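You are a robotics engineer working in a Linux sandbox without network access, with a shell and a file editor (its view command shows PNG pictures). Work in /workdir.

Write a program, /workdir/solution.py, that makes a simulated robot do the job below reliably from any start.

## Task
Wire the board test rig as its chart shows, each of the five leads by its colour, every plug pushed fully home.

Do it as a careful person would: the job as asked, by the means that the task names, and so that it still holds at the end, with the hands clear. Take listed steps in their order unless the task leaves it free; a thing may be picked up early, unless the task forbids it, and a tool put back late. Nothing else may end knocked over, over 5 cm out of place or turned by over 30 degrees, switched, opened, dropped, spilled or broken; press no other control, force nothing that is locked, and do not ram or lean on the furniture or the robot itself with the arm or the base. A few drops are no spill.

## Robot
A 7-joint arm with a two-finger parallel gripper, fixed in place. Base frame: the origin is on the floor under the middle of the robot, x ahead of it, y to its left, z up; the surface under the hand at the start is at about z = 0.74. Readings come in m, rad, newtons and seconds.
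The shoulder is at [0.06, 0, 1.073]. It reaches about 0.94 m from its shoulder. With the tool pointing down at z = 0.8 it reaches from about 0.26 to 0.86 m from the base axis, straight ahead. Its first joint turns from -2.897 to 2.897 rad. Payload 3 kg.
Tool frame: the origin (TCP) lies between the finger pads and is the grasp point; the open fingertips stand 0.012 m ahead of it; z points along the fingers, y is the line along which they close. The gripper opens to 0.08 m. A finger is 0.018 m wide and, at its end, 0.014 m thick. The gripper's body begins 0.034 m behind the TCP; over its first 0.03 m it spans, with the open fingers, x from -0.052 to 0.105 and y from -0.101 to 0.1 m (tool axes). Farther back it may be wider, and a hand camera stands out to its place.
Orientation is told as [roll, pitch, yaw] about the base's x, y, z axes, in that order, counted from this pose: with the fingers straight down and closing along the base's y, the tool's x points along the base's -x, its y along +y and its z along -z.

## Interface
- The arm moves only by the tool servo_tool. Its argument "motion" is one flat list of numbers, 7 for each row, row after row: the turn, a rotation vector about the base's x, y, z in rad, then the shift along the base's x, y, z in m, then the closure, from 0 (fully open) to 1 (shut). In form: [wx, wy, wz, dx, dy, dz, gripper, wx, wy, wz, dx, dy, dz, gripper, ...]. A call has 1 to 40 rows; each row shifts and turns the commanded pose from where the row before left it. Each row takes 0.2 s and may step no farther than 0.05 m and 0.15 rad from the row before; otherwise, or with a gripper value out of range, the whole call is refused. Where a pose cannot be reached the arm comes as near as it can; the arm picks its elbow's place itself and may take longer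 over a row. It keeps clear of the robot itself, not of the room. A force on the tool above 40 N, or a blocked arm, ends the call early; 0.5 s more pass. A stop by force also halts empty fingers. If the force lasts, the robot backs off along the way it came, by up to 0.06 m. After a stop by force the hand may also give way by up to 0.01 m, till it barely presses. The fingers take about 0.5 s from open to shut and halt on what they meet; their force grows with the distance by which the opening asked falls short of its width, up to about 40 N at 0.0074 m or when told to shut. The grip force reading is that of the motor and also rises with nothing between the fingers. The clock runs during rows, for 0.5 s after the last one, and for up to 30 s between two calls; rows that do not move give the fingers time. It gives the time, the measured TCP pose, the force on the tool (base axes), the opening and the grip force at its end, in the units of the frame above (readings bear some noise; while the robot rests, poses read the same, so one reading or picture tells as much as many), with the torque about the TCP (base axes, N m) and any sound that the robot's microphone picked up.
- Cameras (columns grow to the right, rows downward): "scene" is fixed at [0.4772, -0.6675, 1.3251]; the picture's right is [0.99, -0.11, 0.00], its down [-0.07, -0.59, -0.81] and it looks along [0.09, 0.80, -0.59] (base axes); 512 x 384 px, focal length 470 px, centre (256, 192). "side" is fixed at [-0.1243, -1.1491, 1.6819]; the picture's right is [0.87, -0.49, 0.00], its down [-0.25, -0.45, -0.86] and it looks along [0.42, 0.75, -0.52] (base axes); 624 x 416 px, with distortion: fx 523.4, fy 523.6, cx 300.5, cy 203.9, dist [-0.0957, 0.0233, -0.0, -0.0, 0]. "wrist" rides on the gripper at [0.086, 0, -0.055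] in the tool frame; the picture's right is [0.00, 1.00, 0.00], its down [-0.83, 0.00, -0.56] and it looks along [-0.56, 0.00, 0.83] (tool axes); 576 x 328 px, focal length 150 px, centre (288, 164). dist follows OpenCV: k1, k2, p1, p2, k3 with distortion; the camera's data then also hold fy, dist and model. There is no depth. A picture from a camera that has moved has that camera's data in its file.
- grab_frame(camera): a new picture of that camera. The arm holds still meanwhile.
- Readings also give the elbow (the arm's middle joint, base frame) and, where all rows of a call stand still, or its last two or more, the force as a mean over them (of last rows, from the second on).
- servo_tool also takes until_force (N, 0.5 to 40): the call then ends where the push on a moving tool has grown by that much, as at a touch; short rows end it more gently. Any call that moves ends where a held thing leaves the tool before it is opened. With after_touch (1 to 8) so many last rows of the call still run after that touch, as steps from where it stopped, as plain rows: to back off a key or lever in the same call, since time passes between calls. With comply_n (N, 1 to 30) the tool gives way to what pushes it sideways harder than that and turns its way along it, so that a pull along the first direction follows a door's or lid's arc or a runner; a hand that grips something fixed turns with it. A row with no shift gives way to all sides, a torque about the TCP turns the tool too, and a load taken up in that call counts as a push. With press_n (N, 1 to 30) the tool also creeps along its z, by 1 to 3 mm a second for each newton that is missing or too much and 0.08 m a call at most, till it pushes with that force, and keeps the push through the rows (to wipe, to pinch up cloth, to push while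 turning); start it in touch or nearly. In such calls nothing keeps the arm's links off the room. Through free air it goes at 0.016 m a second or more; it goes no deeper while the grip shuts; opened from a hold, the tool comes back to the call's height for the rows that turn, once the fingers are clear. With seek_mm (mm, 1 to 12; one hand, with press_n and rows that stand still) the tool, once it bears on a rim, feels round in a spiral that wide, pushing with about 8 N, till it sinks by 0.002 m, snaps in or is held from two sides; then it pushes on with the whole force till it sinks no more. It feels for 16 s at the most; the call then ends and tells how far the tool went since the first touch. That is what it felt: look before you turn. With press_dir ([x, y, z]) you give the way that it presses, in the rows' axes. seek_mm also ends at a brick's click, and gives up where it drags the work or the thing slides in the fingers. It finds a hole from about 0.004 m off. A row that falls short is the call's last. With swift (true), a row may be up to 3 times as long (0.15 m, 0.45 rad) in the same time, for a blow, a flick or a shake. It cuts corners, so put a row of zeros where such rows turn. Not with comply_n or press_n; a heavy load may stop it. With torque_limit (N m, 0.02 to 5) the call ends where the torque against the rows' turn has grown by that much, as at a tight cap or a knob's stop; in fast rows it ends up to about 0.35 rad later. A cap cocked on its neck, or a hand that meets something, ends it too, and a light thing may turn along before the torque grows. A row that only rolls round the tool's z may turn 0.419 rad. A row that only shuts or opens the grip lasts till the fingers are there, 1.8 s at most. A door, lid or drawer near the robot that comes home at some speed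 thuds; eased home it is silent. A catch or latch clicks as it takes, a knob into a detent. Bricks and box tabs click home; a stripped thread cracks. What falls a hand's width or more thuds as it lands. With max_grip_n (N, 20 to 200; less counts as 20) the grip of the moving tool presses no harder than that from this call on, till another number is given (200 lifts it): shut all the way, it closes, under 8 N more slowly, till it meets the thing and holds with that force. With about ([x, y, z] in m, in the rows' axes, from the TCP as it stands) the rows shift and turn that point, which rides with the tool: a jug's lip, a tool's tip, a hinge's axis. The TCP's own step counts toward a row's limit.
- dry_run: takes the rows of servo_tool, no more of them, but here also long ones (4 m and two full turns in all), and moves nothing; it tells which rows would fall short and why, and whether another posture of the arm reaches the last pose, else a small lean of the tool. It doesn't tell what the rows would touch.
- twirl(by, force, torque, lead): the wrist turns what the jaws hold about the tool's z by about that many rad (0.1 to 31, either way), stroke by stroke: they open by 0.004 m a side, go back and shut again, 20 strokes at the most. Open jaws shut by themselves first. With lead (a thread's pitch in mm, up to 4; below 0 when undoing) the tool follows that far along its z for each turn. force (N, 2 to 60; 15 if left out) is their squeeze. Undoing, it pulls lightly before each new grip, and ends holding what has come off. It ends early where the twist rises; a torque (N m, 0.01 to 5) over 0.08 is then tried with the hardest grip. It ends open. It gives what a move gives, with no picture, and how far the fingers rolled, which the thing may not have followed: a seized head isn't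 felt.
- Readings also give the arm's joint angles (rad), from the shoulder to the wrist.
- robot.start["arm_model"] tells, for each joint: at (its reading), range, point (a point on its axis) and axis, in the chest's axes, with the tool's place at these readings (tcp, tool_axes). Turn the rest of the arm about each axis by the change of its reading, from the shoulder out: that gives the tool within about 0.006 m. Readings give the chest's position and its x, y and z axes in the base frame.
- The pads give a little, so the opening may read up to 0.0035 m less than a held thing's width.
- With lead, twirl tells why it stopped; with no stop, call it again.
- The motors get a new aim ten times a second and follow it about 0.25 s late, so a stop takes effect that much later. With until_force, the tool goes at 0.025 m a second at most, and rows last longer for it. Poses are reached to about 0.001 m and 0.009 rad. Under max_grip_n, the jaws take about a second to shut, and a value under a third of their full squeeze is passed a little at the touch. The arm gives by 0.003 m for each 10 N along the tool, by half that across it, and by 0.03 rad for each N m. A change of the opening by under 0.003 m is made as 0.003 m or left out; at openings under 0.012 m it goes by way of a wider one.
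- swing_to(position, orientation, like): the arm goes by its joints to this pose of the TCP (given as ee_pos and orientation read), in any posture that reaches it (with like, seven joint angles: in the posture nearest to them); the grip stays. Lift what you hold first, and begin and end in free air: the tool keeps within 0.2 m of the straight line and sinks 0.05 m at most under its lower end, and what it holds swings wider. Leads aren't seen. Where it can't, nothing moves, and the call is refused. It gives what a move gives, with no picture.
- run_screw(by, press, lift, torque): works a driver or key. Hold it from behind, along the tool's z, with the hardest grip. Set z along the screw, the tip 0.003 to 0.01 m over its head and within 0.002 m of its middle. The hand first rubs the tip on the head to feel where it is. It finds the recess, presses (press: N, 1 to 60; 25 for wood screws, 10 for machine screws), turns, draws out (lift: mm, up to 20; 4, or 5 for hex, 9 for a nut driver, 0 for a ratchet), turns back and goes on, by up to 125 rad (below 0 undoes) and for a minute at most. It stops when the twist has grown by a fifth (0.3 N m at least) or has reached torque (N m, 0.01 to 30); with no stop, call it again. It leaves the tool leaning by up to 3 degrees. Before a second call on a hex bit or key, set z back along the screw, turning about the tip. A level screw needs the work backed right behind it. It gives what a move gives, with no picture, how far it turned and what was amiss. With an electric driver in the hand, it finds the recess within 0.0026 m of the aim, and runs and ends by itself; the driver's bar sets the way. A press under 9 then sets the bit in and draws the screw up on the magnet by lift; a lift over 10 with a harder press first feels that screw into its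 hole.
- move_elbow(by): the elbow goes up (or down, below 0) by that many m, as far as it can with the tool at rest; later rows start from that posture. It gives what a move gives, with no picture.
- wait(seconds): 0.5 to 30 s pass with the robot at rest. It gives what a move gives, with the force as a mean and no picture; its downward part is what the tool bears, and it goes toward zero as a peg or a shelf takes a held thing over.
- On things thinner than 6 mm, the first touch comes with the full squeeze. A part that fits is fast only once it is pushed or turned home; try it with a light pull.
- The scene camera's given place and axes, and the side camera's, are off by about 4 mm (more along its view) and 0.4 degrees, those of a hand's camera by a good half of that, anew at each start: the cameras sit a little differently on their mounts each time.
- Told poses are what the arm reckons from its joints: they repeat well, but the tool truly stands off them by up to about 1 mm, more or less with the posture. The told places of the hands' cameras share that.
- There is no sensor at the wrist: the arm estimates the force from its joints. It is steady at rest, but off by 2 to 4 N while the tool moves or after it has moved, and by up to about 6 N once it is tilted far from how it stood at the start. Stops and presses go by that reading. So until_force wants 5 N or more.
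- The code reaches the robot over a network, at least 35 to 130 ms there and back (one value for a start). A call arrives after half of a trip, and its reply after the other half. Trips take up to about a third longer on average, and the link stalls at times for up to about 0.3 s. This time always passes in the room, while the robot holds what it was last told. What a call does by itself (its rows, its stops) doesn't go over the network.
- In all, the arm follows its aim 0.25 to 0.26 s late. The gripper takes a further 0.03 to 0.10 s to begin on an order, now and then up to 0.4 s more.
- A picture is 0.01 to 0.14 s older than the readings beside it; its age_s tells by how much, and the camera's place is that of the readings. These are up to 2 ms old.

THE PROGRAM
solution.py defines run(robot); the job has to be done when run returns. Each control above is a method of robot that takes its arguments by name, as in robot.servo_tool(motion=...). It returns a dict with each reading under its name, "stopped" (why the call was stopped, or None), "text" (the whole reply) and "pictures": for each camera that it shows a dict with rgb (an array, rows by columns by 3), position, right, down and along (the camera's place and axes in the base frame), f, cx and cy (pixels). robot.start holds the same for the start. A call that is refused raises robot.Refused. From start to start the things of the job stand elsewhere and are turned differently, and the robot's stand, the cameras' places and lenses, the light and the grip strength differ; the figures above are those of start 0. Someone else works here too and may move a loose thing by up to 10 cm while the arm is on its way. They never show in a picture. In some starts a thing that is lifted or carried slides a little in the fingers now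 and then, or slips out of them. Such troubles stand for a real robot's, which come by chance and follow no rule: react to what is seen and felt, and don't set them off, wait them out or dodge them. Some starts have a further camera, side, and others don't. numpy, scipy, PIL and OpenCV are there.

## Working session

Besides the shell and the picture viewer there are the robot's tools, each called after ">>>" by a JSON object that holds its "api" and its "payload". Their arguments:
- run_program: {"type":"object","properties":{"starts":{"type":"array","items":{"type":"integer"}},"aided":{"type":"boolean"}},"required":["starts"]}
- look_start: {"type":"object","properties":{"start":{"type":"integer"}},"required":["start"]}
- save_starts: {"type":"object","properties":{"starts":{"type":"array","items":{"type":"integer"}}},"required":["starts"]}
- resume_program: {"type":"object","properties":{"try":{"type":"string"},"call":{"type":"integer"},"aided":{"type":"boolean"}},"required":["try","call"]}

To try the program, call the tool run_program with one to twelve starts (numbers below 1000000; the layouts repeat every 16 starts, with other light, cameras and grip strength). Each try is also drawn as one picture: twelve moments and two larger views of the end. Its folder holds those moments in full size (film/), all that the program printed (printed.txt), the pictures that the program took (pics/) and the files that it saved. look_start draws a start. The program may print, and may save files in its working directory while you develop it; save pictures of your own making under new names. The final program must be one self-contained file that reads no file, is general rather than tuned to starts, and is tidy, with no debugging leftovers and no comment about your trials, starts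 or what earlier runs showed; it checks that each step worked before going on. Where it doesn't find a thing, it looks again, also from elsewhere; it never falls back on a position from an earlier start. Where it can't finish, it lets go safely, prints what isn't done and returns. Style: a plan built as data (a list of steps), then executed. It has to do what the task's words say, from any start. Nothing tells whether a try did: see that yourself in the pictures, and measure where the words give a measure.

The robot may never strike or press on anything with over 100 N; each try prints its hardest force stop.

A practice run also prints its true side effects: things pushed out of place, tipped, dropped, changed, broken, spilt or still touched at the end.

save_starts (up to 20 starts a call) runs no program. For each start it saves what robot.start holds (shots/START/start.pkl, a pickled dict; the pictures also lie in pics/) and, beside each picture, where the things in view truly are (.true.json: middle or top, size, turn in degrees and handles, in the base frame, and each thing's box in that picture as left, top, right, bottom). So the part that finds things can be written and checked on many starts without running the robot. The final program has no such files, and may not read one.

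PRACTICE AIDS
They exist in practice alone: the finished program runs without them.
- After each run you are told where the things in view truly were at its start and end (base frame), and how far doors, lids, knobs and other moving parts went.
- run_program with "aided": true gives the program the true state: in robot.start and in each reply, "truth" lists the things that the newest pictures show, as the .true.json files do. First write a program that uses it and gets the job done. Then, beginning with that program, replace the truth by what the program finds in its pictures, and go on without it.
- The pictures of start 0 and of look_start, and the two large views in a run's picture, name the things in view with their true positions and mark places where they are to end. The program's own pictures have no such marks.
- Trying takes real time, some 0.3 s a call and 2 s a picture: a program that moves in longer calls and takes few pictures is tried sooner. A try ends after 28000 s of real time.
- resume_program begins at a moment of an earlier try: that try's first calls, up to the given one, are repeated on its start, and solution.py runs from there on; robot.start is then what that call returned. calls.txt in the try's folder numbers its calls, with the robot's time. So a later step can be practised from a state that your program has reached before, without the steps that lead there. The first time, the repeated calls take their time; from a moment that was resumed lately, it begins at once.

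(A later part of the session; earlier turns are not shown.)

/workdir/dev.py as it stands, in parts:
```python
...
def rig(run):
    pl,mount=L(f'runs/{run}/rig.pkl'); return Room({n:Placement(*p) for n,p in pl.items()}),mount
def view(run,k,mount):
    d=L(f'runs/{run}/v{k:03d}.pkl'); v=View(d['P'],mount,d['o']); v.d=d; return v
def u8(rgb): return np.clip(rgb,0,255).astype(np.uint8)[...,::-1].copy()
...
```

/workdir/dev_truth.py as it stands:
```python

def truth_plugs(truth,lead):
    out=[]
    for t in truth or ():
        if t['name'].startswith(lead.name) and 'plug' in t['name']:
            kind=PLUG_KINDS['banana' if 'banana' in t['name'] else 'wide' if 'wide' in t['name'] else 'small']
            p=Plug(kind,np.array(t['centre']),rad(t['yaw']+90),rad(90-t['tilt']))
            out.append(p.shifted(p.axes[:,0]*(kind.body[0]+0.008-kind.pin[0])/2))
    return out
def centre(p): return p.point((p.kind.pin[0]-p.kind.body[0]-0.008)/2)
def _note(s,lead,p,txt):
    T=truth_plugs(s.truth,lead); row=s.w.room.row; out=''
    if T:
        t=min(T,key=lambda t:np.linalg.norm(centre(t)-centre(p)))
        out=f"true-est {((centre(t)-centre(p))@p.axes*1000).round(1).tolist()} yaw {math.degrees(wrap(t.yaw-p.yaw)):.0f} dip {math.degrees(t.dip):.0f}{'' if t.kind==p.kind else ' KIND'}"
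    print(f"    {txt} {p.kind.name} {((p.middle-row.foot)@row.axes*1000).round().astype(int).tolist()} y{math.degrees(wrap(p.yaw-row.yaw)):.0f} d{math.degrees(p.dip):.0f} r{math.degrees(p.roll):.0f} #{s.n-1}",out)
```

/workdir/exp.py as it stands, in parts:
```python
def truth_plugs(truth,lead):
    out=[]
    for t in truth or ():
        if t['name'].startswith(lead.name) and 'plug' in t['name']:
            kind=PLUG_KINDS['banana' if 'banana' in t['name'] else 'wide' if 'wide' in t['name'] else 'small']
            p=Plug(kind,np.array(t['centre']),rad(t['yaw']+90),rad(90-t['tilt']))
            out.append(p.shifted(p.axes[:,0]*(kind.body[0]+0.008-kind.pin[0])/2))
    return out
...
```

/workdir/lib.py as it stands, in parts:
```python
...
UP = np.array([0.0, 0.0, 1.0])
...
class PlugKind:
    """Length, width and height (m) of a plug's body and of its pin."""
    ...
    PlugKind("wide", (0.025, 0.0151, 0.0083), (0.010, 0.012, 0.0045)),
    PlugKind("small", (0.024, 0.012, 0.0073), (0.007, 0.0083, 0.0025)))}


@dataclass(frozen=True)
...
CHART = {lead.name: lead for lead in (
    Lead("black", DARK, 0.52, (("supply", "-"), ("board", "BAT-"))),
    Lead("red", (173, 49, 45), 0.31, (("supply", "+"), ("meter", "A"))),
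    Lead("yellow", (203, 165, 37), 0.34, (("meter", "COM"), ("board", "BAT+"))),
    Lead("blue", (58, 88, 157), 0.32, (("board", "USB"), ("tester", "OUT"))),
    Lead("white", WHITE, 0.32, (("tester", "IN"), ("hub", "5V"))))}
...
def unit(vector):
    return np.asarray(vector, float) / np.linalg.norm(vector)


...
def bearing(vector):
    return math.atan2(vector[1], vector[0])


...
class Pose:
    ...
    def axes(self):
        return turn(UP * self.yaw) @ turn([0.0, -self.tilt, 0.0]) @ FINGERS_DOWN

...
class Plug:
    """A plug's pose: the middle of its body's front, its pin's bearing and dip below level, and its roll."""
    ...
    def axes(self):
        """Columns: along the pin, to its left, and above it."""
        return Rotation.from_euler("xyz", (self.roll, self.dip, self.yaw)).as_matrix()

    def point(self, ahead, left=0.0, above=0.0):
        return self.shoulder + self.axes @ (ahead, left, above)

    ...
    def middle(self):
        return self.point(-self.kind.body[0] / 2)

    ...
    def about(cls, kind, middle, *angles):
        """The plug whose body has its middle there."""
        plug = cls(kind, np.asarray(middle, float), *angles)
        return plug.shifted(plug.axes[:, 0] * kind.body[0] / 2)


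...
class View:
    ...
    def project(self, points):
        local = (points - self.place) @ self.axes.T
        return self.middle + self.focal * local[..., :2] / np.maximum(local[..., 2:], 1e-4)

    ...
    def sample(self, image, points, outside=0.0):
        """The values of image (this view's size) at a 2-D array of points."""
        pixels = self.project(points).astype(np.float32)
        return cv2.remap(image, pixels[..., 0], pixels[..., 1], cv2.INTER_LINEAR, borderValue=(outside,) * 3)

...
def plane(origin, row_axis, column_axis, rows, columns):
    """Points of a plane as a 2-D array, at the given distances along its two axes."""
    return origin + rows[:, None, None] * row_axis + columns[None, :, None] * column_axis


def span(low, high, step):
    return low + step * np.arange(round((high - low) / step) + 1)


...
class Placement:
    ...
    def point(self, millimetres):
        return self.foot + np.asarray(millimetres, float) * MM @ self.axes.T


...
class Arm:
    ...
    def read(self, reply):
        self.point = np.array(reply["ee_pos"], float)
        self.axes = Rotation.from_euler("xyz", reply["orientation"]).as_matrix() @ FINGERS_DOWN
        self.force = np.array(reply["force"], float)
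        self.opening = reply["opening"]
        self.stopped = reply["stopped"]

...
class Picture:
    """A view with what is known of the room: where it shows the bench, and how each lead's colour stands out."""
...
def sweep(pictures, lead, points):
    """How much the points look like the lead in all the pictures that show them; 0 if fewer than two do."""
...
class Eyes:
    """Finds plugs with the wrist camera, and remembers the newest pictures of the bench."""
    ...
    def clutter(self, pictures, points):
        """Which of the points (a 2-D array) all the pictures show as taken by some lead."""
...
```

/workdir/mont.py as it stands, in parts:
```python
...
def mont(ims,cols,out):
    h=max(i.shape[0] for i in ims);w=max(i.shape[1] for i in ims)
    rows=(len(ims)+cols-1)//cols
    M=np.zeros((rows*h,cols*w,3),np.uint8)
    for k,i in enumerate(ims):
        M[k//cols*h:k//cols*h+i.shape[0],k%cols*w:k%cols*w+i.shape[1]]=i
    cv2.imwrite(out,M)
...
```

View /workdir/runs/014_start0/film.png

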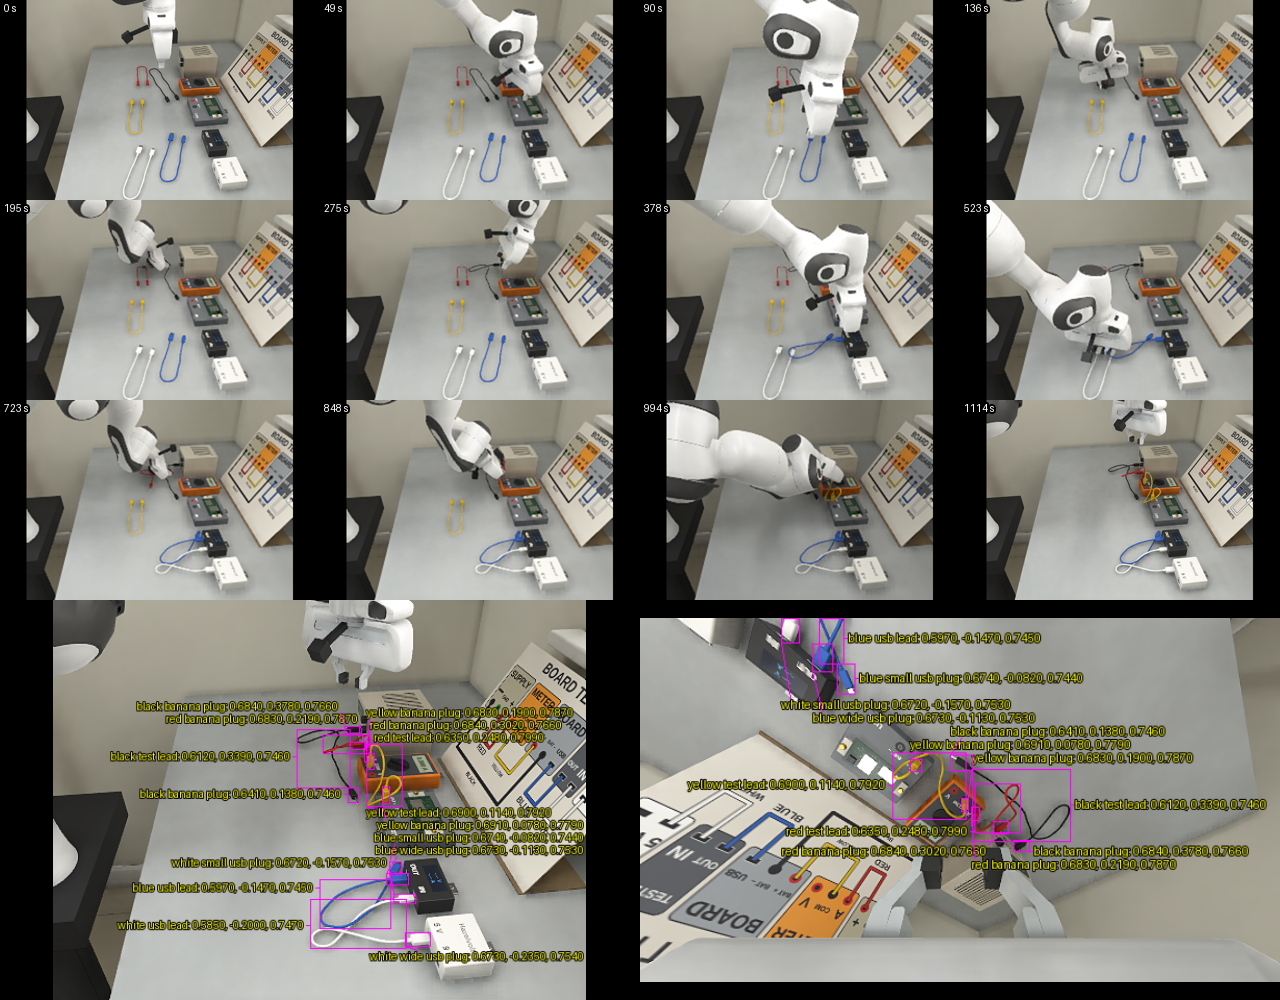

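```bash
cd /workdir
cat > t_cl.py <<'E'
from dev import *
run='014_start0'; room,mount=rig(run)
ims=[]
for ks,name in (((62,63,64),'blue'),((149,150,151),'yellow'),((121,122,123),'red')):
    vs=[view(run,k,mount) for k in ks]; ps=[Picture(v,room) for v in vs]
    T=truth_plugs(vs[-1].d['truth'],CHART[name]); c=np.mean([t.middle for t in T],axis=0)
    e=Eyes(None,room)
    for h in (0.002,0.007,0.014,0.024):
        pts=plane(np.array([c[0],c[1],room.table+h]),-room.row.axes[:,0],-room.row.axes[:,1],span(-0.07,0.07,0.0005),span(-0.07,0.07,0.0005))
        im=u8(vs[1].sample(vs[1].rgb,pts)); m=e.clutter(ps,pts); im[m]=im[m]//2+np.uint8([0,120,0]); ims.append(im)
mont(ims,4,'v/m.png')
E
python3 t_cl.py
```

```text
(no output)
```

View /workdir/v/m.png

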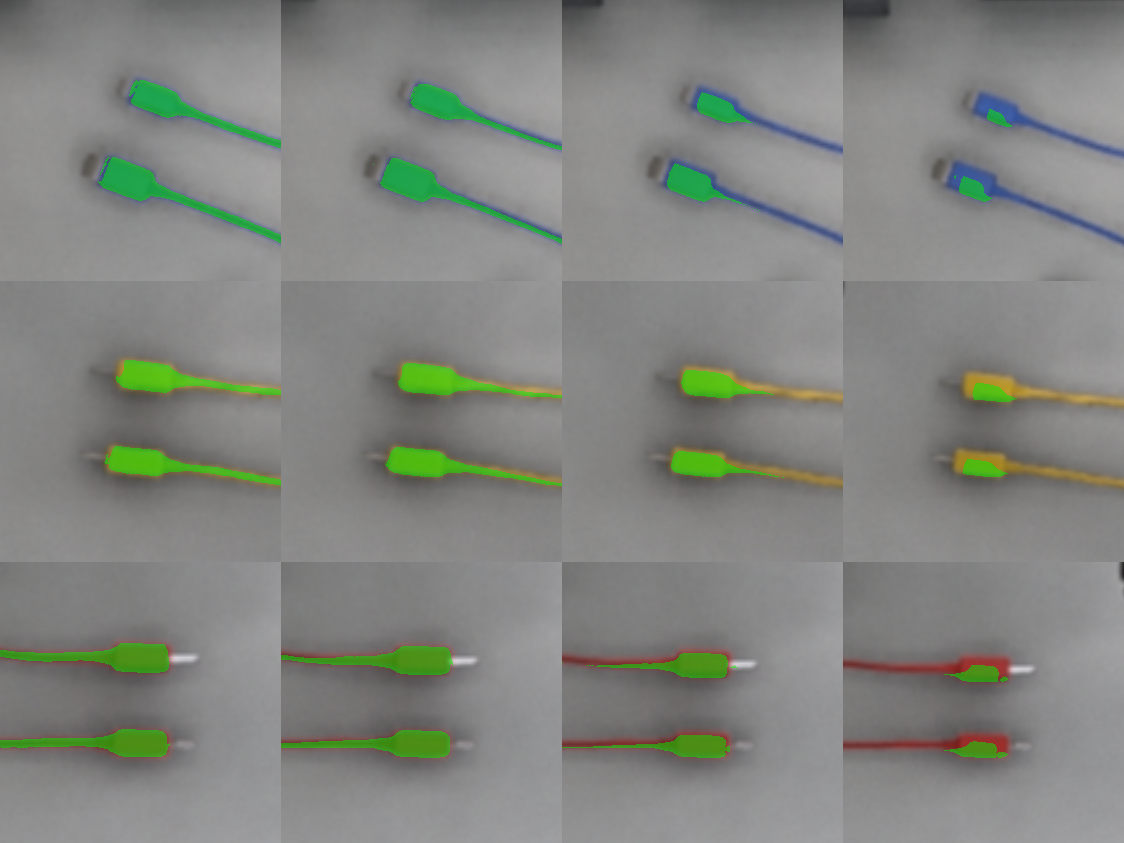

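```bash
cd /workdir; cat >> src/f_plugs.py <<'E'


def trace_cable(pictures, lead, part, length, table):
    """Follow the cable in 3-D from the rear of a plug, or of a piece of it.

    Gives the well-seen pieces, each as (how far along it lies, piece); a piece points back to where the trace began.
    """
    stride = 0.005
    bends = np.array(list(itertools.product((-0.3, -0.15, 0.0, 0.15, 0.3), repeat=2)))
    rear = -part.kind.body[0]
    paths, scores = np.array([[part.point(rear + stride), part.point(rear)]]), np.zeros(1)
    for _ in range(round(length / stride)):
        ahead = paths[:, -1] - paths[:, -2]
        left = np.cross(UP + (0.01, 0.0, 0.0), ahead)
        frame = np.stack([ahead, left, np.cross(ahead, left)], 1)
        frame /= np.linalg.norm(frame, axis=-1, keepdims=True)
        points = paths[:, -1:] + stride * (frame[:, :1] + bends @ frame[:, 1:]) / np.hypot(1, np.hypot(*bends.T))[:, None]
        points[..., 2] = np.maximum(points[..., 2], table + CABLE.body[2] / 2)
        totals = (scores[:, None] + sweep(pictures, lead, points) - 0.8 * (bends ** 2).sum(axis=1)).ravel()
        points, order = points.reshape(-1, 3), np.argsort(-totals)
        _, distinct = np.unique((points[order] / 0.0015).round(), axis=0, return_index=True)
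        kept = order[np.sort(distinct)[:200]]
        paths, scores = np.concatenate([paths[kept // len(bends)], points[kept, None]], 1), totals[kept]
    path = paths[0]
    seen = sweep(pictures, lead, path[None])[0]
    pieces = []
    for k in range(4, len(path) - 2):
        back = unit(path[k - 2] - path[k + 2])
        if seen[k - 2:k + 3].min() > 0.25:
            pieces.append((k * stride, Plug.about(CABLE, path[k], bearing(back), -math.asin(back[2]))))
    return pieces
E
python3 - <<'E'
s=open('/workdir/src/a_head.py').read()
s=s.replace("""(0.007, 0.0083, 0.0025)))}
""","""(0.007, 0.0083, 0.0025)))}
CABLE = PlugKind("cable", (0.016, 0.0038, 0.0038), (0.0, 0.0, 0.0))
""")
open('/workdir/src/a_head.py','w').write(s)
E
cat src/*.py > lib.py
cat > t_tr.py <<'E'
from dev import *
run='014_start0'; room,mount=rig(run)
ims=[]
for ks,name,seat in (((169,170,171),'black',0),((72,73,74),'blue',0),((103,104,105),'white',0),((165,166,167,168),'black',('supply','-')),((68,69,70,71),'blue',('tester','OUT')),((155,156,157,158),'yellow',('board','BAT+')),((99,100,101,102),'white',('hub','5V')),((127,128,129,130),'red',('supply','+'))):
    vs=[view(run,k,mount) for k in ks]; ps=[Picture(v,room) for v in vs]
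    T=truth_plugs(vs[1].d['truth'],CHART[name]); 
    t0=time.time()
    if seat: p=room.seat(seat); n=CHART[name].length
    else: p=min(T,key=lambda t:t.middle[2]); n=0.15
    pc=trace_cable(ps,CHART[name],p,n,room.table)
    print(name,len(pc),round(time.time()-t0,1),[(round(s*1000),round((q.middle[2]-room.table)*1000)) for s,q in pc[::4]])
    v=max(vs,key=lambda v:unit(p.middle-v.place)@v.axes[2]) if seat else vs[1]
    im=u8(v.rgb)
    for s,q in pc: cv2.circle(im,tuple(v.project(q.middle).round().astype(int).tolist()),1,(0,255,0),-1)
    ims.append(im[:270])
mont(ims,2,'v/m.png')
E
python3 t_tr.py
```

```text
black 20 0.2 [(20, 5), (40, 3), (60, 2), (80, 3), (130, 6)]
blue 26 0.1 [(20, 2), (40, 8), (60, 10), (80, 10), (100, 9), (120, 9), (140, 8)]
white 18 0.2 [(35, 5), (55, 5), (75, 2), (120, 2), (140, 3)]
black 79 0.5 [(20, 25), (40, 22), (60, 20), (80, 16), (100, 14), (120, 9), (140, 4), (160, 3), (180, 3), (200, 2), (220, 2), (240, 2), (260, 2), (280, 5), (300, 15), (320, 26), (340, 28), (360, 20), (380, 7), (400, 2)]
blue 60 0.3 [(20, 13), (40, 12), (60, 10), (80, 10), (100, 9), (120, 9), (140, 9), (160, 9), (180, 9), (200, 8), (220, 7), (240, 4), (260, 4), (280, 3), (300, 3)]
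yellow 10 0.3 [(20, 71), (40, 89), (60, 100)]
white 50 0.4 [(20, 16), (40, 13), (60, 12), (80, 10), (100, 10), (120, 7), (140, 6), (160, 5), (180, 3), (200, 2), (220, 2), (240, 10), (260, 27)]
red 51 0.3 [(20, 25), (40, 22), (60, 17), (80, 14), (100, 10), (120, 6), (140, 2), (160, 2), (215, 2), (235, 3), (255, 15), (275, 30), (295, 45)]
```

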